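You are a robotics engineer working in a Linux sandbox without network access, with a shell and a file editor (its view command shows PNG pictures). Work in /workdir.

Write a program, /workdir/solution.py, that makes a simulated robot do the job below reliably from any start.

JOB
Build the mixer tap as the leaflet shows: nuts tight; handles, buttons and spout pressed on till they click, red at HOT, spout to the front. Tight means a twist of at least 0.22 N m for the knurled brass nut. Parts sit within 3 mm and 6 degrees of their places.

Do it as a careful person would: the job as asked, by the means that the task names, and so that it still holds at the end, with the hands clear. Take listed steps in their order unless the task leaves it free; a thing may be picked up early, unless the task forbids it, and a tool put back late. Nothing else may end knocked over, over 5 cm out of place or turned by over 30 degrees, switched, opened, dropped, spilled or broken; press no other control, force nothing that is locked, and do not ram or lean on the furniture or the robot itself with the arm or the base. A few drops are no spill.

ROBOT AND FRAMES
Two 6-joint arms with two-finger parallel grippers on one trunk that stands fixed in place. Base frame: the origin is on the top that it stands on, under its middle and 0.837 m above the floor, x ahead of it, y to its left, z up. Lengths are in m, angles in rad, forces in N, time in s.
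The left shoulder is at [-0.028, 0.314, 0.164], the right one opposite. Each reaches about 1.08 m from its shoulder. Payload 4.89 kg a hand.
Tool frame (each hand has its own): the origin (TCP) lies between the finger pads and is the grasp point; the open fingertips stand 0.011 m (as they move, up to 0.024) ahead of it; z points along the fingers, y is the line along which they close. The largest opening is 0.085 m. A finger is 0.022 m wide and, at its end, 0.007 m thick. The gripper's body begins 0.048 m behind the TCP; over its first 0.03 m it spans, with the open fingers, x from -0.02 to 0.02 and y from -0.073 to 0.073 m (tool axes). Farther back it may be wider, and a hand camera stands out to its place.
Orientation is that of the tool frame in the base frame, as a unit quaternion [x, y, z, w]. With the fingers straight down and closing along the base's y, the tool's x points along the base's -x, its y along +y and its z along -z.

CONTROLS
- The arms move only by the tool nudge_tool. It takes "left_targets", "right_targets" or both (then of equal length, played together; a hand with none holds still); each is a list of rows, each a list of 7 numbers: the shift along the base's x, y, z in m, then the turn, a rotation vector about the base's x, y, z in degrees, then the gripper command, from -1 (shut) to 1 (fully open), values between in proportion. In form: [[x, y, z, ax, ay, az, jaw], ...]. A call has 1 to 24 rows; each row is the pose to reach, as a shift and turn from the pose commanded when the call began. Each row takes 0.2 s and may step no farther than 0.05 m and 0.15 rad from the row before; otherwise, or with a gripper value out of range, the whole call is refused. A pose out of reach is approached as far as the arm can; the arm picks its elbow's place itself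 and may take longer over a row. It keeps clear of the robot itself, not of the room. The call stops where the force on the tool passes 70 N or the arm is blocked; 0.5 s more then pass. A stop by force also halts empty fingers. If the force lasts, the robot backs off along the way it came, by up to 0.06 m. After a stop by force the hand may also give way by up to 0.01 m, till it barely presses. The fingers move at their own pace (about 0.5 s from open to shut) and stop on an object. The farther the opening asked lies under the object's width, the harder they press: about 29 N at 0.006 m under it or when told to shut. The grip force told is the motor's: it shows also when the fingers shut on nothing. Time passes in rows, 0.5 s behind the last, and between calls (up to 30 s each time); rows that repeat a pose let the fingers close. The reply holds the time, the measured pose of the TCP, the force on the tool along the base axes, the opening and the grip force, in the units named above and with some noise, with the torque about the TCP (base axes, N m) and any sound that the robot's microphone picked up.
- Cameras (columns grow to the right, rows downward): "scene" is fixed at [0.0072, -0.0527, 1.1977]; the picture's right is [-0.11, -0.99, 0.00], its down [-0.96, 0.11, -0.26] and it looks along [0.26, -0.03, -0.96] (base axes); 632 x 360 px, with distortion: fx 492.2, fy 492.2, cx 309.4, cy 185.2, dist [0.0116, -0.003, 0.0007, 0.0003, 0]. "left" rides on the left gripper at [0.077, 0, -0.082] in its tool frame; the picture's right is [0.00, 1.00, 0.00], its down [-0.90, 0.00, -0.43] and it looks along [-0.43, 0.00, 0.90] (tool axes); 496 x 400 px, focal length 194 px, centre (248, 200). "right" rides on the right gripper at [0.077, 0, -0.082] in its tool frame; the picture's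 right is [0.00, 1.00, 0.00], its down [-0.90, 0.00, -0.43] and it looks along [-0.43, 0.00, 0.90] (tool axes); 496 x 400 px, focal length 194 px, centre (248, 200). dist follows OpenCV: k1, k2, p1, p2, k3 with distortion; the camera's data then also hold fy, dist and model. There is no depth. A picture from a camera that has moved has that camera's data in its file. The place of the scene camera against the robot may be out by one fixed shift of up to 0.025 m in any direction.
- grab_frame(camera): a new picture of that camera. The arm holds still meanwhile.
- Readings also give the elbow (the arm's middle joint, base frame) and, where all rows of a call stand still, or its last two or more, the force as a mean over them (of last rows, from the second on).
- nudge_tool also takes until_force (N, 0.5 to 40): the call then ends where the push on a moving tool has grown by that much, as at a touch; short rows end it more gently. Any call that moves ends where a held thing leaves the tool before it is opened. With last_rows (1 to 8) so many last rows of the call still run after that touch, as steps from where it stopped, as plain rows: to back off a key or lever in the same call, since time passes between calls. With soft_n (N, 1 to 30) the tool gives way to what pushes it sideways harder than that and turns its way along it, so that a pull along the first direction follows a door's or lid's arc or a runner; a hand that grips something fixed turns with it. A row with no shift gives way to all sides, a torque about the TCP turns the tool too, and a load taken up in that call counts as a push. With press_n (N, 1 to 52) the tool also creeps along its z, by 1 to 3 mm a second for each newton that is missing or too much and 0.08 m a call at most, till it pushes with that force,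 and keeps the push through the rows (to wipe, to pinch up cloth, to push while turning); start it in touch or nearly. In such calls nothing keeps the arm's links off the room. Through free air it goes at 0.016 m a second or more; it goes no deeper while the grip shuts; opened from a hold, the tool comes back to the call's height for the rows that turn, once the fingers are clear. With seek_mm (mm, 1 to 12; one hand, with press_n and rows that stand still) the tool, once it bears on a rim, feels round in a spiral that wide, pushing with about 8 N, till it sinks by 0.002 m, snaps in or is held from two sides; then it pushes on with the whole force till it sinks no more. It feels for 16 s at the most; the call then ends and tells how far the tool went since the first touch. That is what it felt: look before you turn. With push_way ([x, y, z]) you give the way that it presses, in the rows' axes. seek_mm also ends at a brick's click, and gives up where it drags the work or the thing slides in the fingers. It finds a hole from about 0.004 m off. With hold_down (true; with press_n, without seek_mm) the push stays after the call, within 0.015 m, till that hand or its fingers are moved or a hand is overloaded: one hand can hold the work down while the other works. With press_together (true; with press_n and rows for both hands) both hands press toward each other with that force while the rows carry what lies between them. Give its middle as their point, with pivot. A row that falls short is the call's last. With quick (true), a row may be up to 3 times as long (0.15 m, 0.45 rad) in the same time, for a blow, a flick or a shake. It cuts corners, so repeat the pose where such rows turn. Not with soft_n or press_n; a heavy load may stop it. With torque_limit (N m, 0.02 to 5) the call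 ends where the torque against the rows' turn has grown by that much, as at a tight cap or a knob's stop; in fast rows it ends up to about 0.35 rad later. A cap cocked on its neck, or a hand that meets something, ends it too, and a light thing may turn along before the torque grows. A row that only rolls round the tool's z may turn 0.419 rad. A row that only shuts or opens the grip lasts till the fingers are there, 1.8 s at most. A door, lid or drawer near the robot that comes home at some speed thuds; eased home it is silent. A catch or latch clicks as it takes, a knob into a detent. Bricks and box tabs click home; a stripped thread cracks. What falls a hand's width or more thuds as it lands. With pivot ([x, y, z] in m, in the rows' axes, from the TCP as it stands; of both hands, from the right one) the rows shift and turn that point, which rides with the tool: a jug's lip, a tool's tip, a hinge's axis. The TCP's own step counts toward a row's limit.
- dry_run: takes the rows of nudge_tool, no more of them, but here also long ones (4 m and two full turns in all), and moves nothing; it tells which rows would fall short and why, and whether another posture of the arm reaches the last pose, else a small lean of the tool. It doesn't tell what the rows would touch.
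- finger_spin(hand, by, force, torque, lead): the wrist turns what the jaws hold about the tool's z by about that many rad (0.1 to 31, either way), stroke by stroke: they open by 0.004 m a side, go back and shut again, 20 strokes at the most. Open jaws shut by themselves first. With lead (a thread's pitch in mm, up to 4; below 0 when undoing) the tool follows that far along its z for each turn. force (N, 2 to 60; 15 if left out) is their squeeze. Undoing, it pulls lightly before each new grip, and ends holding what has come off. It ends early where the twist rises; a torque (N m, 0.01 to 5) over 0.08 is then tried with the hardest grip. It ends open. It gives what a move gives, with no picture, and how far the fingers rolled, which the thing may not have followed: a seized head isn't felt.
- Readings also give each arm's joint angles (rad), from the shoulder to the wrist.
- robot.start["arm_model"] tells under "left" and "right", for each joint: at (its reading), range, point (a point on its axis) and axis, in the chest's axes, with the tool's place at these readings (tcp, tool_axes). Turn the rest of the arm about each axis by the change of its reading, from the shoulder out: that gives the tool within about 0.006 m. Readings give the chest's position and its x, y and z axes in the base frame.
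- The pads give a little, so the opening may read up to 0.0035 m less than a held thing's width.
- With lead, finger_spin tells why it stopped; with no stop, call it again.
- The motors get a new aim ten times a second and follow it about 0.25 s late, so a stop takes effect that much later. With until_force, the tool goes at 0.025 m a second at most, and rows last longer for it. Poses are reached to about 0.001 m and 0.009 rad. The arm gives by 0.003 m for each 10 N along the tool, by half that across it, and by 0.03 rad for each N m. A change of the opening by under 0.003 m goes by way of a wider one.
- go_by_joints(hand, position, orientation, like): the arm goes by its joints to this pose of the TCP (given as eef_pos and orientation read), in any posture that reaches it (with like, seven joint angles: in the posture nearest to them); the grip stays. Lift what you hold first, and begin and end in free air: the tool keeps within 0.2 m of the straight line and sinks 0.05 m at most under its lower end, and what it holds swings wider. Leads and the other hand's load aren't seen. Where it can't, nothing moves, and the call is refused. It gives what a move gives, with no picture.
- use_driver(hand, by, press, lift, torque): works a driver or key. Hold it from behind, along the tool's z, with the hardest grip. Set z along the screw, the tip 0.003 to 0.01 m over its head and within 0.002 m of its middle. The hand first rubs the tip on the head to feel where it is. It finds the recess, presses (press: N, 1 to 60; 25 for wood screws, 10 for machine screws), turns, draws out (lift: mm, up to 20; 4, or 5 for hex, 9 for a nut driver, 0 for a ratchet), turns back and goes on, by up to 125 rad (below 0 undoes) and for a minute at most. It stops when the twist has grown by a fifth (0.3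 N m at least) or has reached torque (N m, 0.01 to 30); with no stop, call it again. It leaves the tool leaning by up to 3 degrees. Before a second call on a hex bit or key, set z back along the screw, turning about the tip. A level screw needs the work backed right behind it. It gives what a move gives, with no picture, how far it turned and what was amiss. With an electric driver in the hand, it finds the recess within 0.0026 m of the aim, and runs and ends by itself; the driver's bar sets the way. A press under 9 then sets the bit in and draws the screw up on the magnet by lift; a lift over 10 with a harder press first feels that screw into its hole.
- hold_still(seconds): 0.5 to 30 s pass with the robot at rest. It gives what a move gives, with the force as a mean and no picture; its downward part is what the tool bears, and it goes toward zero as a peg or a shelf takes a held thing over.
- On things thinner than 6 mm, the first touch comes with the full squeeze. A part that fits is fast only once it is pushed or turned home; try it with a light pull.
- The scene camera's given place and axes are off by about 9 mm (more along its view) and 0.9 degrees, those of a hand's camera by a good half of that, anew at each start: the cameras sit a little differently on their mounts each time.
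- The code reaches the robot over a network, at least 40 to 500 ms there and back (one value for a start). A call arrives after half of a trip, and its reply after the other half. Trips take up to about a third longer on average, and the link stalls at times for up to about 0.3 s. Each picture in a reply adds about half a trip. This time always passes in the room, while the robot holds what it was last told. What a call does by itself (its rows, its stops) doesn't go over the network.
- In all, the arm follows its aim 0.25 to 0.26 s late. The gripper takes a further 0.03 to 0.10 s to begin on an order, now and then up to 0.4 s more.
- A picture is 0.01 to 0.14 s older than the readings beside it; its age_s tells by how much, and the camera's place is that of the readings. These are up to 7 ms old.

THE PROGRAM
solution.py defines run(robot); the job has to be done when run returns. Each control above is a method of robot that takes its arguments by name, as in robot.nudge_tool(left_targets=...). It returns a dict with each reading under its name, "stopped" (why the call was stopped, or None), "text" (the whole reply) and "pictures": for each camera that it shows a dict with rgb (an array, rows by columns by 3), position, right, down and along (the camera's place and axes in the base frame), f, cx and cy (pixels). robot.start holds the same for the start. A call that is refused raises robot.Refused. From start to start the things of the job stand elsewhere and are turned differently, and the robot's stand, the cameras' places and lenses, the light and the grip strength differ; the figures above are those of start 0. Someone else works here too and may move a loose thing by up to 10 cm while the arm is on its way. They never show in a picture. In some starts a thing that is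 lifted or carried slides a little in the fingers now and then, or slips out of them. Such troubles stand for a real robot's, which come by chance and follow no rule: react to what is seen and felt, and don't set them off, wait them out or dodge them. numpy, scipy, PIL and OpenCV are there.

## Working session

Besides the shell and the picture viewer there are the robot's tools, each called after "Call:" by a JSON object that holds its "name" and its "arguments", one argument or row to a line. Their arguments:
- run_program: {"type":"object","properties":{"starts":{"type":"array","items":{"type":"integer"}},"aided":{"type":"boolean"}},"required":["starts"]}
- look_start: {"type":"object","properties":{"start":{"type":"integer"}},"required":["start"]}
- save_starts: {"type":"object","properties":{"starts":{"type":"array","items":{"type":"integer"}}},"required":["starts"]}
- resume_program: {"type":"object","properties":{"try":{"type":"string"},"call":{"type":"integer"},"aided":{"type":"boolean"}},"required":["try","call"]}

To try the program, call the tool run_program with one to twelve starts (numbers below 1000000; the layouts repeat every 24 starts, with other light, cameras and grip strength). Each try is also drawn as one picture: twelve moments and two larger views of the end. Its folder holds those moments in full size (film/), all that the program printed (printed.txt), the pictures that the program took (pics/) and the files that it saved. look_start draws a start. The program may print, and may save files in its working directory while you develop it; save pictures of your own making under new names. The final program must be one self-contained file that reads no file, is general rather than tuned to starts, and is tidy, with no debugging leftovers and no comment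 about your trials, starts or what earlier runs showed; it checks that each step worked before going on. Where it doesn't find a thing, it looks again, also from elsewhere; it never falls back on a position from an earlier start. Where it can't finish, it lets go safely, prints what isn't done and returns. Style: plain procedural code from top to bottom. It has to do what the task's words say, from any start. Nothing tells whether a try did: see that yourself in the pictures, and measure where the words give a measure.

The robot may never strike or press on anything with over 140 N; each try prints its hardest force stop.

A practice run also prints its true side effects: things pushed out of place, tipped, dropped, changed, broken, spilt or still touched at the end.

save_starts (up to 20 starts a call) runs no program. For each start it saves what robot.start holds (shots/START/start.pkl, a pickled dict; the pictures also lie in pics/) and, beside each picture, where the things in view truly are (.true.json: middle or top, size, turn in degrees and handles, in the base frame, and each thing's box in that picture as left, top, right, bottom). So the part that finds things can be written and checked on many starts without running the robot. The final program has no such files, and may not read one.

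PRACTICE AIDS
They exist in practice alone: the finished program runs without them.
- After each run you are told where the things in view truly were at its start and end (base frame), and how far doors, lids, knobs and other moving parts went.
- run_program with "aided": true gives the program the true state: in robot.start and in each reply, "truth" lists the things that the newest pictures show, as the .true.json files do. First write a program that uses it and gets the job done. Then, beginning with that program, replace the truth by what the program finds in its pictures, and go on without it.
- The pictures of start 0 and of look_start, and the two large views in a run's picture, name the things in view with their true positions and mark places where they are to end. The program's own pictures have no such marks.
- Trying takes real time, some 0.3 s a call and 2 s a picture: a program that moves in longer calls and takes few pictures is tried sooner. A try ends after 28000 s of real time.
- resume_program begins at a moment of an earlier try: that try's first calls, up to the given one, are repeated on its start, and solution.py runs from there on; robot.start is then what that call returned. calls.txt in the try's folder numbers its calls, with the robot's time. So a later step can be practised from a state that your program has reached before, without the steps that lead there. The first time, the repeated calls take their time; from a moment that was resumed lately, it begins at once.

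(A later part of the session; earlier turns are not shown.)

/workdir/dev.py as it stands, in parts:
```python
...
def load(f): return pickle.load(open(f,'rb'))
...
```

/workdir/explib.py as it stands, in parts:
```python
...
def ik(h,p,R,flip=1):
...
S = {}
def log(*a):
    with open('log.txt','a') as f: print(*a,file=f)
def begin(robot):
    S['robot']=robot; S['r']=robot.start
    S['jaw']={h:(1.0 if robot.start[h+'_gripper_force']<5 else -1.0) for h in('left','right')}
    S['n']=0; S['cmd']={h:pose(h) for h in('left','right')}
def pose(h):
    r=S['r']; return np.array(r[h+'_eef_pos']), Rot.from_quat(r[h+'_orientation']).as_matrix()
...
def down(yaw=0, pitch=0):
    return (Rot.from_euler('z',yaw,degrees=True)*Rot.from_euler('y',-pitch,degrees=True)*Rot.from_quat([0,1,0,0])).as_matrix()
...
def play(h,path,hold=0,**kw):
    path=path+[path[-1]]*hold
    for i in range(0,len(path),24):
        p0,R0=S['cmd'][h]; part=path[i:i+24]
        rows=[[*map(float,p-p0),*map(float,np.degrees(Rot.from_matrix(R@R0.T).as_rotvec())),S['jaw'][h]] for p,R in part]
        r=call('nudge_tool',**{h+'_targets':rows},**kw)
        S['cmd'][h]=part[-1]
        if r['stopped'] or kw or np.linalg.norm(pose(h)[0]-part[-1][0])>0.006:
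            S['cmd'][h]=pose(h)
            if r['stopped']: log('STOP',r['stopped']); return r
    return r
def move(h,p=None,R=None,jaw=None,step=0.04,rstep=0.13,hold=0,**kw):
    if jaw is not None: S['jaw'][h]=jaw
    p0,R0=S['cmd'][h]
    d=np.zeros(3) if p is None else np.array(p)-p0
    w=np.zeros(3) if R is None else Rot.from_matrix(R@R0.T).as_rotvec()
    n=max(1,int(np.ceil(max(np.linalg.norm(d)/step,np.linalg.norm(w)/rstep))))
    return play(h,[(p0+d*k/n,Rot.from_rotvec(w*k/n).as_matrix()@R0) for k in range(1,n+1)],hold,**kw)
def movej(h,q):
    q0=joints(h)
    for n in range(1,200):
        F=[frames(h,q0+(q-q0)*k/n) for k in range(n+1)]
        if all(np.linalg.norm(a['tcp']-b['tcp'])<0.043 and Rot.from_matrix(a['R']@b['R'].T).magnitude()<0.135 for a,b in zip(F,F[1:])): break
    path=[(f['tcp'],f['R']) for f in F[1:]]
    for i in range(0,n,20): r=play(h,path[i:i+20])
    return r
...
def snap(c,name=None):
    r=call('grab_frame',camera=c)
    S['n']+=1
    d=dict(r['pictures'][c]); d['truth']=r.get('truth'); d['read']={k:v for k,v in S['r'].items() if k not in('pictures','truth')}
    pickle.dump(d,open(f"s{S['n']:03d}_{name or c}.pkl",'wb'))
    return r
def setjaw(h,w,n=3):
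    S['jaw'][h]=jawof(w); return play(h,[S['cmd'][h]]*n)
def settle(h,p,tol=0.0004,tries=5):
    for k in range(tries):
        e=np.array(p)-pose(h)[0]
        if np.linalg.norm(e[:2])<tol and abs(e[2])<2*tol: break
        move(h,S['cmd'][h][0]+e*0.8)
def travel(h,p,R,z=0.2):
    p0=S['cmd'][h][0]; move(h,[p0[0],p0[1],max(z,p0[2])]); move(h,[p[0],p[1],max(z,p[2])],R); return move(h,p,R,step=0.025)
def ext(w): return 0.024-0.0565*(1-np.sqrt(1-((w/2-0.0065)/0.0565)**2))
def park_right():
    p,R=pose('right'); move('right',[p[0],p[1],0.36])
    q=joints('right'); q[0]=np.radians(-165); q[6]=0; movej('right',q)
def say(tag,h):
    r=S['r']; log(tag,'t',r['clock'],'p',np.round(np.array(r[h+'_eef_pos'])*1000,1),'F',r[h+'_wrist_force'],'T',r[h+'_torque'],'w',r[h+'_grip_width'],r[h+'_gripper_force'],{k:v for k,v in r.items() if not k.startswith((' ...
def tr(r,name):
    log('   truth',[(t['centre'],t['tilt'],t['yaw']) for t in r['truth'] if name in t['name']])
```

```bash
cd /workdir && cat kin.py && cat e1.py && cat mk.sh && for f in src/*.py; do echo "### $f"; cat $f; done; cat dev.py
```

```text
import numpy as np
from scipy.spatial.transform import Rotation as Rot
UP=np.array([0,0,1.0])
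def frames(h,q):
    s=1 if h=='right' else -1
    B=np.array([0.06,-0.42*s,0.164]); phi=s*q[0]
    u=np.array([np.cos(phi),np.sin(phi),0]); n=s*np.array([-np.sin(phi),np.cos(phi),0])
    sh=B+0.138*n; e1=sh+0.425*(np.sin(q[1])*u+np.cos(q[1])*UP); e2=e1-0.131*n
    w1=e2+0.392*(np.sin(q[1]+q[3])*u+np.cos(q[1]+q[3])*UP); w2=w1+0.127*n
    a=q[1]+q[3]-q[4]; e=np.cos(a)*u-np.sin(a)*UP; dn=-np.sin(a)*u-np.cos(a)*UP
    w3=w2+0.1*e
    tz=np.sin(q[5])*dn+np.cos(q[5])*n
    tx=-np.cos(q[6])*e+s*np.sin(q[6])*np.cross(tz,-e)
    R=np.stack([tx,np.cross(tz,tx),tz],1)
    return dict(B=B,sh=sh,e1=e1,e2=e2,w1=w1,w2=w2,w3=w3,tcp=w3+0.242*tz,R=R)
def ik(h,p,R,flip=1):
    s=1 if h=='right' else -1
    B=np.array([0.06,-0.42*s,0.164]); tz=R[:,2]; w3=np.asarray(p)-0.242*tz-B
    r=np.hypot(*w3[:2])
    if r<0.135: return None
    phi=np.arctan2(w3[1],w3[0])-s*np.arcsin(0.134/r)
    u=np.array([np.cos(phi),np.sin(phi),0]); n=s*np.array([-np.sin(phi),np.cos(phi),0])
    dn=tz-(tz@n)*n; dn=flip*dn/np.linalg.norm(dn)
    a=np.arctan2(-dn@u,-dn[2]); e=np.cos(a)*u-np.sin(a)*UP
    w1=w3-0.1*e; x,z=w1@u,w1[2]
    c=(x*x+z*z-0.425**2-0.392**2)/(2*0.425*0.392)
    if abs(c)>1: return None
    q4=np.arccos(c); q2=np.arctan2(x,z)-np.arctan2(0.392*np.sin(q4),0.425+0.392*c)
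    q5=(q2+q4-a+1.3)%(2*np.pi)-1.3
    return np.array([s*((phi+np.pi)%(2*np.pi)-np.pi),q2,0,q4,q5,np.arctan2(tz@dn,tz@n),np.arctan2(s*R[:,0]@np.cross(tz,-e),-R[:,0]@e)])
C=np.array([0.2634,-0.0424]); U=np.array([np.cos(np.radians(22)),np.sin(np.radians(22))])
def run(robot):
    begin(robot); h='left'
    park_right()
    for w in [0.085,0.06,0.044,0.036,0.018,0.0]:
        setjaw(h,w); travel(h,[0.39,-0.15,0.032],down(-60),0.15 if w>0.08 else 0.03)
        move(h,[0.39,-0.15,0.005],step=0.001,until_force=3); say('touch %.3f'%w,h)
        move(h,[0.39,-0.15,0.032])
    for k,y in enumerate([-0.285,-0.345,-0.405]):
        setjaw(h,0.03); R=down(-90)
        travel(h,[0.247,y,0.0215+0.024],R,0.13); settle(h,[0.247,y,0.0215+0.024]); snap(h,'pre')
        setjaw(h,0.012,4); say('grip',h)
        move(h,[0.247,y,0.1]); tr(snap(h,'held'),'seal'); say('lift',h)
        s=C+U*0.074*(k-1)+[0,0.001*k]
        travel(h,[*s,0.09],down(-68),0.13); settle(h,[*s,0.088]); tr(snap(h,'over'),'seal'); say('over',h)
        move(h,[*s,0.076],step=0.001,until_force=3); say('down',h)
        setjaw(h,0.028); move(h,[*s,0.1]); tr(snap(h,'in'),'seal')
#!/bin/bash
cat explib.py $1 > solution.py
### src/a_head.py
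"""Builds the two-handle mixer tap in the order of its leaflet."""
import itertools

import cv2
import numpy as np
from scipy.optimize import least_squares
from scipy.spatial.transform import Rotation

MM = 0.001
EX, EY, UP = np.eye(3)


def unit(v):
    return v / (np.linalg.norm(v, axis=-1, keepdims=True) + 1e-12)


def turn(vector):
    return Rotation.from_rotvec(vector).as_matrix()


def turn_between(start, end):
    return Rotation.from_matrix(end @ start.T).as_rotvec()


def heading(angle):
    return np.array([np.cos(angle), np.sin(angle), 0.0])


def frame_about(axis):
    """The axes that the shortest turn from upright to this axis gives."""
    hinge = np.cross(UP, axis)
    if np.linalg.norm(hinge) < 1e-6:
        hinge = EX
    return turn(unit(hinge) * np.arccos(np.clip(axis[2], -1, 1)))


def tilt_of(axis):
    return np.degrees(np.arccos(np.clip(axis[2], -1, 1)))


def tip_reach(width):
    """How far the fingertips stand ahead of the TCP at this opening."""
    return 0.024 - 0.0565 + np.sqrt(0.0565 ** 2 - (width / 2 - 0.0065) ** 2)

### src/b_shapes.py

# ---------------------------------------------------------------- the kit

# Round parts: convex pieces as (radius, height) in mm from the foot up, then further rims that show.
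FOOT = [[(9, 0), (9, 8)], [(12.5, 8), (12.5, 10.5)]]
SHAPES = {
    "seal": ([[(8.6, 0), (9, 0.6), (9, 5.4), (8.6, 6)]], [(3.8, 6)]),
    "button": ([[(8.8, 0), (8.8, 8.5), (7.8, 10)]], []),
    "cartridge": (FOOT + [[(8.9, 10.5), (8.9, 26), (8.3, 26.6)], [(3.9, 26.6), (3.9, 52), (3.2, 52.6)]], []),
    "riser": (FOOT + [[(7.5, 10.5), (7.5, 102)]], [(7.5, 102)]),
    "nut": ([[(18, 0), (18, 14.3), (17.3, 15)]], [(17.7, 14.7), (10, 15)]),
    "cover": ([[(22, 0), (22, 18), (21, 24), (18, 29), (13, 33), (8, 34)]], [(4.7, 34)]),
    "spring": ([[(12, 0), (12, 60)]], [(9, 60)]),
    "collar": ([[(14, 0), (14, 10)]], [(14, 10), (8.5, 10)]),
    "socket": ([[(22, 30), (22, 44)], [(13, 44), (13, 56)]], [(13, 56), (10.3, 56)]),
}

### src/c_cam.py

# ---------------------------------------------------------------- pictures

def make_view(picture, tcp, tool, width):
    """A hand camera's picture with its colour planes, their slopes and the hand's pose."""
    logs = cv2.GaussianBlur(np.log(picture["rgb"].astype(np.float32) + 10), (0, 0), 0.6)
    red, green, blue = cv2.split(logs)
    planes = cv2.merge([(red + green + blue) / 3, 1.5 * (red - green), 1.5 * (green - blue)])
    axes = Rotation.from_matrix(np.column_stack([picture[k] for k in ("right", "down", "along")])).as_matrix()
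    place = np.array(picture["position"])
    return dict(rgb=picture["rgb"], planes=planes, f=picture["f"], centre=np.array([picture["cx"], picture["cy"]]) - 0.5,
                du=cv2.Sobel(planes, -1, 1, 0, scale=1 / 8), dv=cv2.Sobel(planes, -1, 0, 1, scale=1 / 8),
                given=(place, axes), place=place, axes=axes, tcp=tcp, tool=tool, width=width)


def correct_view(view, mount):
    place, axes = view["given"]
    view["place"], view["axes"] = place + axes @ mount[:3] * MM, axes @ turn(np.radians(mount[3:]))
    return view


def project(view, points):
    local = (points - view["place"]) @ view["axes"]
    return view["centre"] + view["f"] * local[..., :2] / np.maximum(local[..., 2:], 0.01)


def rays(view, pixels):
    flat = (pixels - view["centre"]) / view["f"]
    return np.concatenate([flat, np.ones_like(flat[..., :1])], -1) @ view["axes"].T


def on_level(view, pixels, height):
    way = rays(view, pixels)
    return view["place"] + way * (height - view["place"][2]) / np.minimum(way[..., 2:], -1e-3)


def sample(image, pixels):
    grid = pixels.reshape(-1, pixels.shape[-2], 2).astype(np.float32)
    values = cv2.remap(image, grid, None, cv2.INTER_LINEAR, borderMode=cv2.BORDER_REPLICATE)
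    return values.reshape(pixels.shape[:-1] + image.shape[2:])


def in_sight(view, points, margin=MM):
    """Which points lie in the picture and are not hidden by the camera's own gripper."""
    half, tip = view["width"] / 2, tip_reach(view["width"])
    boxes = [(0.011, half, half + 0.009, tip - 0.038, tip), (0.012, half + 0.002, half + 0.016, tip - 0.04, tip - 0.015),
             (0.02, half - 0.002, half + 0.03, -0.07, tip - 0.036), (0.02, half - 0.016, 0.08, -0.08, tip - 0.05),
             (0.038, 0.0, 0.09, -0.12, -0.052)]
    eye = (view["place"] - view["tcp"]) @ view["tool"]
    way = (points - view["place"]) @ view["tool"] + 1e-9
    pixels = project(view, points)
    clear = ((pixels > 2) & (pixels < np.array(view["rgb"].shape[1::-1]) - 3)).all(-1)
    for (x, inner, outer, back, front), side in itertools.product(boxes, (1, -1)):
        a = (np.array([-x - margin, side * (inner - margin), back]) - eye) / way
        b = (np.array([x + margin, side * (outer + margin), front + margin]) - eye) / way
        enter, leave = np.minimum(a, b).max(-1), np.maximum(a, b).min(-1)
        clear &= ~((enter < leave) & (enter < 1) & (leave > 0))
    return clear


def keypoints(view):
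    grey = view["planes"][..., 0]
    grey = np.clip(128 + 170 * (grey - cv2.GaussianBlur(grey, (0, 0), 12)), 0, 255).astype(np.uint8)
    points, marks = cv2.SIFT_create(2000, contrastThreshold=0.02, enable_precise_upscale=True).detectAndCompute(grey, None)
    pixels = np.array([p.pt for p in points])
    keep = in_sight(view, view["place"] + rays(view, pixels), 0.012)
    flat = np.column_stack([(pixels - view["centre"]) / view["f"], np.ones(len(pixels))])
    return flat[keep], np.sqrt(marks / marks.sum(1, keepdims=True))[keep]


def calibrate(views):
    """How a hand camera really sits (mm, degrees), its uncertainty, and the points it matched in the room."""
    found = [keypoints(v) for v in views]
    pairs = [(i, j, found[i][0][a.queryIdx], found[j][0][a.trainIdx])
             for i, j in itertools.combinations(range(len(views)), 2)
             for a, b in cv2.BFMatcher().knnMatch(found[i][1], found[j][1], k=2) if a.distance < 0.8 * b.distance]
    first, second, flat_a, flat_b = (np.array(c) for c in zip(*pairs))
    places, axes = (np.array([v["given"][k] for v in views]) for k in (0, 1))

    def meet(mount):
        eyes, looks = places + axes @ mount[:3] * MM, axes @ turn(np.radians(mount[3:]))
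        a, b = np.einsum("nij,nj->ni", looks[first], flat_a), np.einsum("nij,nj->ni", looks[second], flat_b)
        base, normal = eyes[second] - eyes[first], np.cross(a, b)
        size = np.linalg.norm(normal, axis=1)
        s, t = ((np.cross(base, w) * normal).sum(1) / size ** 2 for w in (b, a))
        points = (eyes[first] + a * s[:, None] + eyes[second] + b * t[:, None]) / 2
        scale = views[0]["f"] / np.hypot(s, t)
        return (base * normal).sum(1) / size * scale, points, np.minimum(s, t), size * scale

    mount = np.zeros(6)
    for gate, soft in ((15, 4), (4, 1), (1.5, 0.3), (1, 0.2)):
        gaps, points, depth, spread = meet(mount)
        good = (abs(gaps) < gate) & (depth > 0.07) & (depth < 0.7) & (points[:, 2] > -0.03)
        on_top = good & (points[:, 0] < 0.13) & (abs(points[:, 2]) < 0.004) & (gate < 2)

        def misfit(guess):
            gaps, points, _, spread = meet(guess)
            return np.concatenate([gaps[good], 0.7 * (points[:, 2] * spread)[on_top], guess[:3] * 0.02, guess[3:] * 0.1])

        result = least_squares(misfit, mount, loss="cauchy", f_scale=soft)
        mount = result.x
    doubt = 0.2 * np.sqrt(np.diag(np.linalg.inv(result.jac.T @ result.jac)))[:3].max()
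    gaps, points, depth, spread = meet(mount)
    return mount, doubt, points[good & (abs(gaps) < 0.5) & (spread > 120)]

### src/d_fit.py

# ---------------------------------------------------------------- outlines of round parts

RING = np.column_stack([np.cos(np.arange(48) * np.pi / 24), np.sin(np.arange(48) * np.pi / 24), np.zeros(48)])


def local_rings(rings):
    rings = np.array(rings, float) * MM
    return rings[:, None, :1] * RING + rings[:, None, 1:] * UP


def outline(view, kind, origin, axis):
    """Points on the edges that a round part shows in this view, with the edges' normals in the picture."""
    pieces, rims = SHAPES[kind]
    axes = frame_about(axis)
    eye = (view["place"] - origin) @ axes
    loops = []
    for piece in pieces:
        points = local_rings(piece).reshape(-1, 3)
        hull = cv2.convexHull(project(view, origin + points @ axes.T).astype(np.float32), returnPoints=False)
        loops.append(points[hull[:, 0]])
    loops += list(local_rings(rims)) if rims else []
    starts, steps = [], []
    for loop in loops:
        loop = np.vstack([loop, loop[:1]])
        way = np.concatenate([[0], np.cumsum(np.linalg.norm(np.diff(project(view, origin + loop @ axes.T), axis=0), axis=1))])
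        at = np.linspace(0, way[-1], int(np.clip(way[-1] / 2.5, 8, 70)) + 1)
        even = np.column_stack([np.interp(at, way, loop[:, k]) for k in range(3)])
        starts.append((even[1:] + even[:-1]) / 2)
        steps.append(np.diff(even, axis=0))
    local, steps = np.vstack(starts), np.vstack(steps)
    march = local[:, None] + unit(eye - local)[:, None] * np.arange(1.5, 45, 1.5)[:, None] * MM
    hidden = np.zeros(len(local), bool)
    for piece in pieces:
        radii, heights = np.array(piece).T * MM
        bound = np.interp(march[..., 2], heights, radii, left=0, right=0) - 0.6 * MM
        hidden |= (np.hypot(march[..., 0], march[..., 1]) < bound).any(1)
    points = origin + local @ axes.T
    along = unit(project(view, points + steps @ axes.T / 2) - project(view, points - steps @ axes.T / 2))
    keep = ~hidden & in_sight(view, points)
    return points[keep], along[keep, ::-1] * [1, -1]


def edge_profiles(view, points, normals, offsets):
    """How clearly an edge of the expected direction shows at each offset (px) from each point."""
    pixels = project(view, points)[:, None] + normals[:, None] * offsets[:, None]
    du, dv = sample(view["du"], pixels), sample(view["dv"], pixels)
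    nu, nv = normals[:, :1, None], normals[:, 1:, None]
    across, along = np.linalg.norm(du * nu + dv * nv, axis=2), np.linalg.norm(dv * nu - du * nv, axis=2)
    return np.maximum(across - 1.5 * along, 0)


def edge_evidence(views, outlines, pivot, reach):
    """Edge profiles of all outline points, and how far (px) a shift or a turn about the pivot moves each."""
    offsets = np.arange(-reach, reach + 0.1, 0.5)
    profiles, slopes = [np.zeros((0, len(offsets)))], [np.zeros((0, 6))]
    for view, (points, normals) in zip(views, outlines):
        if len(points):
            profiles.append(edge_profiles(view, points, normals, offsets))
            shift = np.column_stack([((project(view, points + e * 1e-4) - project(view, points)) * normals).sum(1) * 1e4
                                     for e in np.eye(3)])
            slopes.append(np.column_stack([shift, np.cross(points - pivot, shift)]))
    return offsets, np.vstack(profiles), np.vstack(slopes)


def best_shift(views, outlines, pivot, shifts):
    """Of the shifts given, the one that lays the outlines best on edges, with its score."""
    nearest = min(np.linalg.norm(v["place"] - pivot) for v in views)
    reach = np.ceil(1.3 * np.linalg.norm(shifts, axis=1).max() * views[0]["f"] / nearest) + 2
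    offsets, profiles, slopes = edge_evidence(views, outlines, pivot, reach)
    if len(profiles) < 12:
        return shifts[0] * 0, 0.0
    profiles = profiles / (profiles + 0.05)
    index = np.clip(np.rint((shifts @ slopes[:, :3].T + reach) * 2).astype(int), 0, len(offsets) - 1)
    scores = profiles[np.arange(len(profiles)), index].mean(1)
    return shifts[scores.argmax()], scores.max()


def best_twist(views, outlines, pivot, freedoms, blur):
    """The small motion, made of the given freedoms (rows: shift, turn), that draws the outlines onto edges."""
    offsets, profiles, slopes = edge_evidence(views, outlines, pivot, np.ceil(3 * blur) + 1)
    if len(profiles) < 12:
        return np.zeros(6), 0.0
    slopes = slopes @ freedoms.T
    weights = profiles ** 2 / (profiles.max(1, keepdims=True) + 0.03) ** 2
    amount = np.zeros(len(freedoms))
    for _ in range(12):
        pull = weights * np.exp(-0.5 * ((offsets - (slopes @ amount)[:, None]) / blur) ** 2)
        amount = np.linalg.solve(slopes.T @ (slopes * pull.sum(1)[:, None]) + 0.02 * np.eye(len(amount)),
                                 slopes.T @ (pull @ offsets))
    near = abs(offsets - (slopes @ amount)[:, None]) <= 0.75
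    clarity = (profiles * near).max(1)
    return amount @ freedoms, (clarity / (clarity + 0.05)).mean()


def freedoms(shifts=(), hinges=()):
    return np.array([[*s * MM, 0, 0, 0] for s in shifts] + [[0, 0, 0, *h * 0.03] for h in hinges])


def refine(views, kind, origin, axis, shifts, hinges=(), blurs=(1.5, 1.0, 0.7)):
    """A round part's pose after its outline is drawn onto the edges, and how well it then fits."""
    middle = SHAPES[kind][0][-1][-1][1] * MM / 2
    for blur in blurs:
        pivot = origin + axis * middle
        twist, score = best_twist(views, [outline(v, kind, origin, axis) for v in views], pivot, freedoms(shifts, hinges), blur)
        axis = turn(twist[3:]) @ axis
        origin = pivot + twist[:3] - axis * middle
    return origin, axis, score


def shift_grid(first, second, reach, step):
    steps = np.arange(-reach, reach + step / 2, step)
    return np.array([a * first + b * second for a in steps for b in steps if np.hypot(a, b) <= reach * 1.05])

import glob,pickle,sys
exec(''.join(open(f).read() for f in sorted(glob.glob('src/[a-z]_*.py'))))
np.set_printoptions(suppress=True,linewidth=200,precision=2)
def load(f): return pickle.load(open(f,'rb'))
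def loadview(f,mount=None,h=None):
    p=load(f); r=p['read']
    if h is None: h=min(('left','right'),key=lambda h:np.linalg.norm(np.array(r[h+'_eef_pos'])-p['position']))
    v=make_view(p,np.array(r[h+'_eef_pos']),Rotation.from_quat(r[h+'_orientation']).as_matrix(),r[h+'_grip_width']); v['truth']=p.get('truth'); v['hand']=h
    if mount is not None: correct_view(v,np.array(mount[h] if isinstance(mount,dict) else mount))
    return v
M0={'left':[3.78,-1.43,-7.17,0.17,0.08,0.06],'right':[1.28,-6.94,6.25,0.14,-0.39,-0.24]}
M2={'left':[-3.91,-1.59,-14.57,-0.25,0.32,0.32],'right':[1.43,-5.34,14.43,-0.25,0.02,0.18]}
def V(run,n,m=M0): return loadview(glob.glob(f'runs/{run}*/s{n:03d}*')[0],m)
def zoom(v,centre,pts,half=50,size=380,text='',gamma=0.7):
    c=project(v,np.array(centre)); s=size/(2*half)
    im=cv2.warpAffine(v['rgb'][...,::-1].copy(),np.array([[s,0,size/2-s*c[0]],[0,s,size/2-s*c[1]]]),(size,size),flags=cv2.INTER_CUBIC)
    im=(255*(im/255.)**gamma).astype(np.uint8)
    if len(pts):
      for u in (project(v,pts)-c)*s+size/2: cv2.circle(im,(int(u[0]*8),int(u[1]*8)),8,(0,255,0),-1,cv2.LINE_AA,3)
    cv2.putText(im,text,(3,13),0,0.42,(0,255,255),1); return im
def sheet(ims,nc,name='v/a.png'):
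    ims=list(ims)
    while len(ims)%nc: ims.append(ims[0]*0)
    cv2.imwrite(name,np.vstack([np.hstack(ims[i:i+nc]) for i in range(0,len(ims),nc)]))
```

View /workdir/start0/pics/000_scene.png

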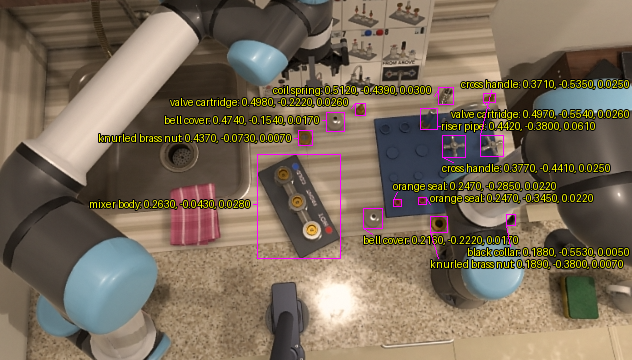

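```bash
cd /workdir && cat sheet.py && cat truthlist.py && cat layouts.py && python3 -c "
import pickle
L=pickle.load(open('layouts.pkl','rb'))
print(type(L)); 
x=L[0]
print(type(x))
for k in x: print(k, x[k] if isinstance(x,dict) else '')
"; ls runs runs/011_start0
```

```text
import cv2,numpy as np,pickle,glob,sys
d=sorted(glob.glob('runs/*'))[-1] if sys.argv[1]=='last' else glob.glob(f'runs/{sys.argv[1]}*')[0]
sc=float(sys.argv[2]); nc=int(sys.argv[3])
fs=sorted(glob.glob(d+'/s*.pkl'))
if len(sys.argv)>4 and sys.argv[4]!='all': fs=[f for f in fs if int(f.split('/')[-1][1:4]) in eval(sys.argv[4])]
crop=eval(sys.argv[5]) if len(sys.argv)>5 else None
ims=[]
for f in fs:
    im=pickle.load(open(f,'rb'))['rgb'][...,::-1].copy()
    if im.shape[:2]!=(400,496): im=cv2.copyMakeBorder(cv2.resize(im,(496,282),interpolation=cv2.INTER_AREA),0,118,0,0,0)
    if crop: im=im[crop[1]:crop[3],crop[0]:crop[2]]
    im=cv2.resize(im,None,fx=sc,fy=sc,interpolation=cv2.INTER_CUBIC)
    cv2.putText(im,f.split('/')[-1][:-4],(3,14),0,0.5,(0,255,0),1); ims.append(im)
while len(ims)%nc: ims.append(ims[0]*0)
cv2.imwrite('v/a.png',np.vstack([np.hstack(ims[i:i+nc]) for i in range(0,len(ims),nc)]))
import json,pickle,sys,numpy as np
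def things(i):
    out={}
    for c in ['scene','left','right']:
        for t in json.load(open(f'shots/{i}/pics/000_{c}.true.json'))['things']:
            out[(t['name'],tuple(t['centre']))]=t
    return list(out.values())
if __name__=='__main__':
  for i in map(int,sys.argv[1:]):
    s=pickle.load(open(f'shots/{i}/start.pkl','rb'))
    print('==',i,s['left_eef_pos'],s['right_eef_pos'],s['left_orientation'],s['right_orientation'], 'cam',s['pictures']['scene']['position'], 'f',s['pictures']['left']['f'],s['pictures']['right']['f'],s['pictures']['left']['rgb'].shape, s['arm_model']['left']['point'][0],s['arm_model']['right']['point'][0],s['chest position'])
    for t in sorted(things(i),key=lambda t:t['name']):
        print('  ',t['name'],t['centre'],t['size'],t['yaw'],t['tilt'],t['foot_top_z'],{k:v for k,v in t.items() if k not in('name','centre','size','yaw','tilt','foot_top_z','box')} or '')
import pickle,glob,json,numpy as np
from truthlist import things
def rundir(i): return f'runs/007_start{i}' if i<12 else f'runs/008_start{i}'
def layout(i):
    out={(t['name'],tuple(t['centre'])):t for t in things(i)}
    for f in glob.glob(rundir(i)+'/s*.pkl'):
        for t in pickle.load(open(f,'rb'))['truth']: out[(t['name'],tuple(t['centre']))]=t
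    return sorted(out.values(),key=lambda t:t['name'])
if __name__=='__main__':
    L={i:layout(i) for i in range(24)}
    pickle.dump(L,open('layouts.pkl','wb'))
    for i,l in L.items():
        print(i,len(l),[(t['name'].split()[-1],t['centre'],t['tilt']) for t in l if t['tilt']>0])
    print({t['name']:t['size'] for l in L.values() for t in l})
<class 'dict'>
<class 'list'>
{'name': 'bell cover', 'centre': [0.216, -0.222, 0.017], 'size': [0.044, 0.044, 0.034], 'yaw': 90.0, 'tilt': 0, 'foot_top_z': [0.0, 0.034]} 
{'name': 'bell cover', 'centre': [0.474, -0.154, 0.017], 'size': [0.044, 0.044, 0.034], 'yaw': 55.0, 'tilt': 0, 'foot_top_z': [0.0, 0.034]} 
{'name': 'black collar', 'centre': [0.188, -0.553, 0.005], 'size': [0.029, 0.028, 0.01], 'yaw': 112.0, 'tilt': 0, 'foot_top_z': [0.0, 0.01]} 
{'name': 'blue button', 'centre': [0.247, -0.525, 0.024], 'size': [0.018, 0.018, 0.01], 'yaw': -90.0, 'tilt': 0, 'foot_top_z': [0.019, 0.029]} 
{'name': 'coil spring', 'centre': [0.512, -0.439, 0.03], 'size': [0.026, 0.024, 0.06], 'yaw': -122.0, 'tilt': 0, 'foot_top_z': [0.0, 0.06]} 
{'name': 'cross handle', 'centre': [0.377, -0.441, 0.025], 'size': [0.057, 0.057, 0.029], 'yaw': -90.0, 'tilt': 0, 'foot_top_z': [0.01, 0.039]} 
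{'name': 'cross handle', 'centre': [0.371, -0.535, 0.025], 'size': [0.057, 0.057, 0.029], 'yaw': -73.0, 'tilt': 0, 'foot_top_z': [0.01, 0.039]} 
{'name': 'knurled brass nut', 'centre': [0.437, -0.073, 0.007], 'size': [0.036, 0.036, 0.015], 'yaw': 94.0, 'tilt': 0, 'foot_top_z': [0.0, 0.015]} 
{'name': 'knurled brass nut', 'centre': [0.295, -0.439, 0.017], 'size': [0.036, 0.036, 0.015], 'yaw': 117.0, 'tilt': 0, 'foot_top_z': [0.01, 0.025]} 
{'name': 'knurled brass nut', 'centre': [0.189, -0.38, 0.007], 'size': [0.036, 0.036, 0.015], 'yaw': -123.0, 'tilt': 0, 'foot_top_z': [0.0, 0.015]} 
{'name': 'mixer body', 'centre': [0.263, -0.043, 0.028], 'size': [0.24, 0.11, 0.056], 'yaw': 22.0, 'tilt': 0, 'foot_top_z': [0.0, 0.056]} 
{'name': 'orange seal', 'centre': [0.247, -0.285, 0.022], 'size': [0.018, 0.018, 0.006], 'yaw': -90.0, 'tilt': 0, 'foot_top_z': [0.019, 0.025]} 
{'name': 'orange seal', 'centre': [0.247, -0.345, 0.022], 'size': [0.018, 0.018, 0.006], 'yaw': -90.0, 'tilt': 0, 'foot_top_z': [0.019, 0.025]} 
{'name': 'orange seal', 'centre': [0.247, -0.405, 0.022], 'size': [0.018, 0.018, 0.006], 'yaw': -90.0, 'tilt': 0, 'foot_top_z': [0.019, 0.025]} 
{'name': 'red button', 'centre': [0.247, -0.465, 0.024], 'size': [0.018, 0.018, 0.01], 'yaw': -90.0, 'tilt': 0, 'foot_top_z': [0.019, 0.029]} 
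{'name': 'riser pipe', 'centre': [0.442, -0.38, 0.061], 'size': [0.025, 0.025, 0.102], 'yaw': -90.0, 'tilt': 0, 'foot_top_z': [0.01, 0.112]} 
{'name': 'valve cartridge', 'centre': [0.498, -0.222, 0.026], 'size': [0.025, 0.025, 0.052], 'yaw': -35.0, 'tilt': 0, 'foot_top_z': [0.0, 0.053]} 
{'name': 'valve cartridge', 'centre': [0.497, -0.554, 0.026], 'size': [0.025, 0.025, 0.052], 'yaw': -127.0, 'tilt': 0, 'foot_top_z': [0.0, 0.053]} 
runs:
003_start0
004_start0
005_start0
006_start1
007_start0
007_start1
007_start10
007_start11
007_start2
007_start3
007_start4
007_start5
007_start6
007_start7
007_start8
007_start9
008_start12
008_start13
008_start14
008_start15
008_start16
008_start17
008_start18
008_start19
008_start20
008_start21
008_start22
008_start23
009_start0
009_start2
010_start0
011_start0

runs/011_start0:
calls.txt
film
film.png
log.txt
pics
printed.txt
s001_pre.pkl
s002_held.pkl
s003_over.pkl
s004_in.pkl
s005_pre.pkl
s006_held.pkl
s007_over.pkl
s008_in.pkl
s009_pre.pkl
s010_held.pkl
s011_over.pkl
s012_in.pkl
solution.py
```

```bash
cd /workdir && ls runs/010_start0 runs/009_start0 | tr '\n' ' ' && python3 sheet.py 010 0.55 5 all && cat runs/011_start0/log.txt | cut -c1-260 | tail -32
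```

```text
runs/009_start0: calls.txt film film.png pics printed.txt s001_calR.pkl s002_calR.pkl s003_calR.pkl s004_calR.pkl s005_calR.pkl s006_calR.pkl s007_calR.pkl s008_calR.pkl s009_calL.pkl s010_calL.pkl s011_calL.pkl s012_calL.pkl s013_calL.pkl s014_calL.pkl s015_calL.pkl s016_calL.pkl solution.py  runs/010_start0: calls.txt film film.png log.txt pics printed.txt s001_socket.pkl s002_socketside.pkl s003_cart.pkl s004_bell.pkl s005_nut.pkl s006_seal.pkl s007_button.pkl s008_handle.pkl s009_riser.pkl s010_spout.pkl s011_handletop.pkl s012_spring.pkl solution.py STOP stopped in row 12 (left hand): the force on the tool changed by as much as was asked; the commanded pose now lies on the row's line, as far along as the tool got
touch 0.044 t 34.1 p [ 390.7 -150.5   22.1] F [0.2, 1.0, 1.2] T [-0.02, 0.02, 0.0] w 0.0444 0.0 {'stopped': "stopped in row 12 (left hand): the force on the tool changed by as much as was asked; the commanded pose now lies on the row's line, as far along as th
STOP stopped in row 11 (left hand): the force on the tool changed by as much as was asked; the commanded pose now lies on the row's line, as far along as the tool got
touch 0.036 t 41.5 p [ 389.2 -150.    23.1] F [-0.2, 0.1, 0.6] T [-0.02, 0.01, 0.0] w 0.0362 0.1 {'stopped': "stopped in row 11 (left hand): the force on the tool changed by as much as was asked; the commanded pose now lies on the row's line, as far along as t
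STOP stopped in row 11 (left hand): the force on the tool changed by as much as was asked; the commanded pose now lies on the row's line, as far along as the tool got
touch 0.018 t 48.8 p [ 390.3 -149.5   24.1] F [-0.2, -0.4, 1.1] T [0.05, -0.06, 0.03] w 0.0184 0.1 {'stopped': "stopped in row 11 (left hand): the force on the tool changed by as much as was asked; the commanded pose now lies on the row's line, as far along as
STOP stopped in row 10 (left hand): the force on the tool changed by as much as was asked; the commanded pose now lies on the row's line, as far along as the tool got
touch 0.000 t 56.0 p [ 390.  -150.7   23.9] F [0.1, 0.3, 0.6] T [-0.04, 0.01, -0.02] w 0.0001 21.1 {'stopped': "stopped in row 10 (left hand): the force on the tool changed by as much as was asked; the commanded pose now lies on the row's line, as far along as
grip t 67.4 p [ 246.7 -285.    45.7] F [0.1, -0.2, 0.7] T [0.02, 0.01, 0.0] w 0.0178 19.7 {}
   truth [([0.246, -0.285, 0.077], 1, -90.0), ([0.247, -0.345, 0.022], 0, -90.0), ([0.247, -0.405, 0.022], 0, -90.0)]
lift t 68.4 p [ 245.7 -284.8   99.7] F [0.0, 0.1, -0.1] T [0.02, -0.02, 0.01] w 0.0178 19.8 {}
   truth [([0.195, -0.07, 0.066], 1, -68.0), ([0.247, -0.345, 0.022], 0, -90.0)]
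over t 76.3 p [194.7 -69.9  88.6] F [0.5, 1.0, 0.0] T [-0.01, 0.01, 0.01] w 0.0178 19.9 {}
STOP stopped in row 9 (left hand): the force on the tool changed by as much as was asked; the commanded pose now lies on the row's line, as far along as the tool got
down t 78.8 p [194.8 -69.8  82.2] F [-1.0, -0.5, 0.3] T [0.0, -0.02, 0.03] w 0.0178 19.4 {'stopped': "stopped in row 9 (left hand): the force on the tool changed by as much as was asked; the commanded pose now lies on the row's line, as far along as the tool g
   truth [([0.194, -0.071, 0.05], 43, -63.0), ([0.247, -0.345, 0.022], 0, -90.0)]
grip t 89.1 p [ 246.9 -345.3   46. ] F [0.2, -1.0, -0.8] T [-0.02, -0.04, -0.01] w 0.0176 20.0 {}
   truth [([0.194, -0.071, 0.05], 43, -63.0), ([0.248, -0.345, 0.077], 3, -90.0), ([0.247, -0.405, 0.022], 0, -90.0)]
lift t 90.1 p [ 248.2 -345.6   99.7] F [-0.1, -0.2, 0.7] T [0.0, 0.02, -0.01] w 0.0176 20.1 {}
   truth [([0.194, -0.071, 0.05], 43, -63.0), ([0.264, -0.041, 0.066], 3, -68.0)]
over t 98.7 p [264.  -40.8  89. ] F [0.6, 0.9, 0.5] T [-0.03, 0.01, 0.0] w 0.0176 20.2 {}
STOP stopped in row 9 (left hand): the force on the tool changed by as much as was asked; the commanded pose now lies on the row's line, as far along as the tool got
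down t 101.3 p [263.3 -41.3  81.8] F [-0.4, 0.3, 0.3] T [0.02, 0.01, 0.02] w 0.0176 20.0 {'stopped': "stopped in row 9 (left hand): the force on the tool changed by as much as was asked; the commanded pose now lies on the row's line, as far along as the tool g
   truth [([0.194, -0.071, 0.05], 43, -63.0), ([0.263, -0.042, 0.05], 37, -65.0)]
grip t 115.5 p [ 247.4 -404.5   45.5] F [0.1, 0.5, -0.2] T [0.0, -0.01, 0.02] w 0.0174 20.3 {}
   truth [([0.194, -0.071, 0.05], 43, -63.0), ([0.263, -0.042, 0.05], 37, -65.0), ([0.247, -0.406, 0.077], 0, -90.0)]
lift t 116.5 p [ 247.4 -404.9  100.8] F [0.1, 0.2, -1.2] T [0.01, 0.02, 0.0] w 0.0174 19.7 {}
   truth [([0.194, -0.071, 0.05], 43, -63.0), ([0.263, -0.042, 0.05], 37, -65.0), ([0.332, -0.013, 0.064], 0, -68.0)]
over t 123.8 p [331.9 -12.5  87.3] F [-0.4, -0.2, 0.0] T [-0.01, 0.01, -0.02] w 0.0174 19.8 {}
STOP stopped in row 8 (left hand): the force on the tool changed by as much as was asked; the commanded pose now lies on the row's line, as far along as the tool got
down t 126.2 p [332.4 -12.3  82.5] F [0.2, -0.1, 0.4] T [0.01, -0.01, -0.01] w 0.0174 19.9 {'stopped': "stopped in row 8 (left hand): the force on the tool changed by as much as was asked; the commanded pose now lies on the row's line, as far along as the tool
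   truth [([0.194, -0.071, 0.05], 43, -63.0), ([0.263, -0.042, 0.05], 37, -65.0), ([0.333, -0.013, 0.049], 34, -71.0)]
```

View /workdir/v/a.png

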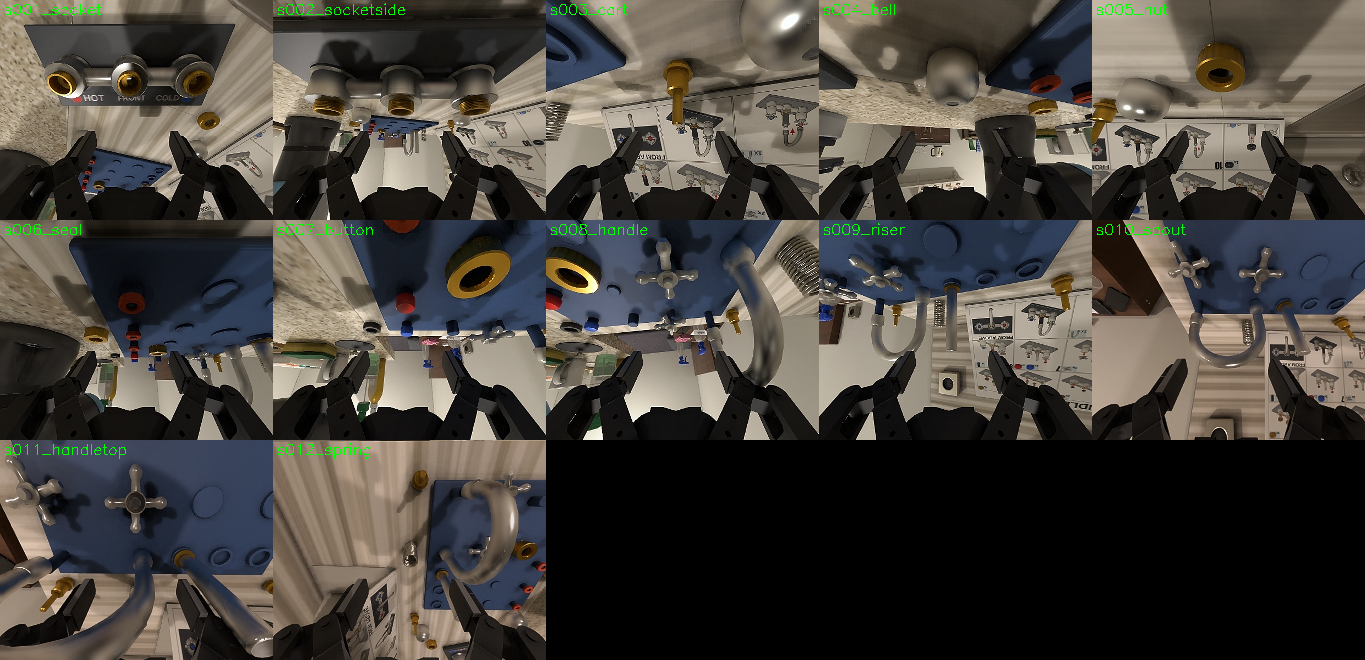

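```bash
cd /workdir && python3 - <<'E'
s=open('explib.py').read()
i=s.index('def say(tag,h)'); j=s.index('def tr(r,name)')
s=s[:i]+'''def say(tag,h):
    r=S['r']; log(tag,'t',r['clock'],'p',np.round(np.array(r[h+'_eef_pos'])*1000,1),'F',r[h+'_wrist_force'],'T',r[h+'_torque'],'w',r[h+'_grip_width'],r[h+'_gripper_force'],{k:str(v)[:330] for k,v in r.items() if not k.startswith(('left_','right_','chest','head','left joints','right joints')) and k not in('text','clock','truth','pictures','stopped') and v is not None})
'''+s[j:]
s=s.replace("log('STOP',r['stopped'])","log('  STOP',r['stopped'][:200].replace('the force on the tool changed by as much as was asked; the commanded pose now lies on the row\\'s line, as far along as the tool got','touch'))")
s+='''
def still(h,n=2,**kw): return play(h,[S['cmd'][h]]*n,**kw)
def grab(h,xy,ztip,w,R,wopen,z=0.17,squeeze=None):
    setjaw(h,wopen); p=np.array([*xy,ztip+ext(w)])
    travel(h,p+[0,0,0.004],R,z); move(h,p); settle(h,p); snap(h,'pre')
    setjaw(h,0 if squeeze is None else w-squeeze,5); say('grip',h)
    return pose(h)[0]
'''
open('explib.py','w').write(s)
E
cat > e2.py <<'E'
C=np.array([0.2633,-0.0426]); U=np.array([np.cos(np.radians(22.4)),np.sin(np.radians(22.4))])
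SK=[C-U*0.075,C,C+U*0.075]
def run(robot):
    begin(robot); h='left'
    park_right()
    for k,y in enumerate([-0.285,-0.345,-0.405]):
        grab(h,[0.247,y],0.0225,0.018,down(-90),0.03,0.13)
        move(h,[0.247,y,0.1]); tr(snap(h,'held'),'seal'); say('lift',h)
        s=SK[k]+[0.0012*k,0]
        travel(h,[*s,0.09],down(-68),0.13); settle(h,[*s,0.086]); tr(snap(h,'over'),'seal'); say('over',h)
        if k==0: move(h,[*s,0.076],step=0.001,until_force=3); say('down',h)
        r=still(h,press_n=8,seek_mm=4); say('seek',h); log(r['text']) if k==1 else 0
        tr(snap(h,'sought'),'seal')
        setjaw(h,0.028); move(h,[*s,0.1]); tr(snap(h,'in'),'seal')
    for k,(xy,ztip,w,z0) in enumerate([([0.498,-0.222],0.013,0.018,0),([0.442,-0.38],0.065,0.015,0.01),([0.497,-0.554],0.013,0.018,0)]):
        hh=h
        if k==2:
            move(h,[0.3,0.2,0.25],down(0)); hh='right'
            q=ik(hh,[0.42,-0.56,0.28],down(-20)); movej(hh,q)
        p=grab(hh,xy,ztip,w,down([-60,0,-20][k]),0.034,0.2)
        up=p[2]-z0
        move(hh,[*xy,0.2+k%2*0.04]); tr(snap(hh,'held'),['cartr','riser'][k%2])
        s=SK[k]+[0.001*k,0]
        travel(hh,[*s,0.06+up],down(-68 if k<2 else 112),0.22); settle(hh,[*s,0.06+up]); tr(snap(hh,'over'),['cartr','riser'][k%2]); say('over up=%.4f'%up,hh)
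        r=still(hh,press_n=10,seek_mm=4); say('seek',hh)
        r=snap(hh,'sought'); tr(r,['cartr','riser'][k%2]); tr(r,'seal')
        setjaw(hh,0.034); move(hh,[*s,0.2]); r=snap(hh,'in'); tr(r,['cartr','riser'][k%2]); tr(r,'seal')
E
./mk.sh e2.py
```

```text
(no output)
```

Call:
{"name": "run_program", "arguments": {
  "starts": [0],
  "aided": true
}}

```text
start 0: the program ran to its end; ended at 210 s after 151 calls; force stops 0; side effects: none; picture: runs/012_start0/film.png
truly, at the start (base frame, m): mixer body middle [0.263, -0.043, 0.028], turned 22.0 degrees; orange seal middle [0.247, -0.285, 0.022], turned -90.0 degrees; orange seal middle [0.247, -0.345, 0.022], turned -90.0 degrees; orange seal middle [0.247, -0.405, 0.022], turned -90.0 degrees; valve cartridge middle [0.498, -0.222, 0.026], turned -35.0 degrees; bell cover middle [0.216, -0.222, 0.017], turned 90.0 degrees; valve cartridge middle [0.497, -0.554, 0.026], turned -127.0 degrees; bell cover middle [0.474, -0.154, 0.017], turned 55.0 degrees; riser pipe middle [0.442, -0.38, 0.061], turned -90.0 degrees; coil spring middle [0.512, -0.439, 0.03], turned -122.0 degrees; black collar middle [0.188, -0.553, 0.005], turned 112.0 degrees; knurled brass nut middle [0.437, -0.073, 0.007], turned 94.0 degrees; knurled brass nut middle [0.295, -0.439, 0.017], turned 117.0 degrees; knurled brass nut middle [0.189, -0.38, 0.007], turned -123.0 degrees; cross handle middle [0.377, -0.441, 0.025], turned -90.0 degrees; cross handle middle [0.371, -0.535, 0.025], turned -73.0 degrees
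truly, at the end (base frame, m): mixer body middle [0.263, -0.043, 0.028], turned 22.0 degrees; orange seal middle [0.335, -0.014, 0.045], turned -66.0 degrees; valve cartridge middle [0.192, -0.072, 0.074], turned -42.0 degrees; bell cover middle [0.216, -0.222, 0.017], turned 90.0 degrees; valve cartridge middle [0.333, -0.014, 0.074], turned 8.0 degrees; bell cover middle [0.474, -0.154, 0.017], turned 55.0 degrees; riser pipe middle [0.263, -0.043, 0.099], turned -148.0 degrees; coil spring middle [0.512, -0.439, 0.03], turned -122.0 degrees; black collar middle [0.188, -0.553, 0.005], turned 112.0 degrees; knurled brass nut middle [0.437, -0.073, 0.007], turned 94.0 degrees; knurled brass nut middle [0.189, -0.38, 0.007], turned -123.0 degrees; cross handle middle [0.377, -0.441, 0.025], turned -90.0 degrees; cross handle middle [0.371, -0.535, 0.025], turned -73.0 degrees; swan neck middle [0.442, -0.484, 0.072], turned 0.0 degrees; checked cloth middle [0.262, 0.213, 0.01]; tap nozzle middle [0.541, 0.318, 0.211], turned to -0.0 degrees (shut 0.0, open 28.0)
truly, parts that move: tap nozzle turns from 0 (shut) to 28 (open) degrees: -0 at the start, -0 to -0 on the way, -0 at the end
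```

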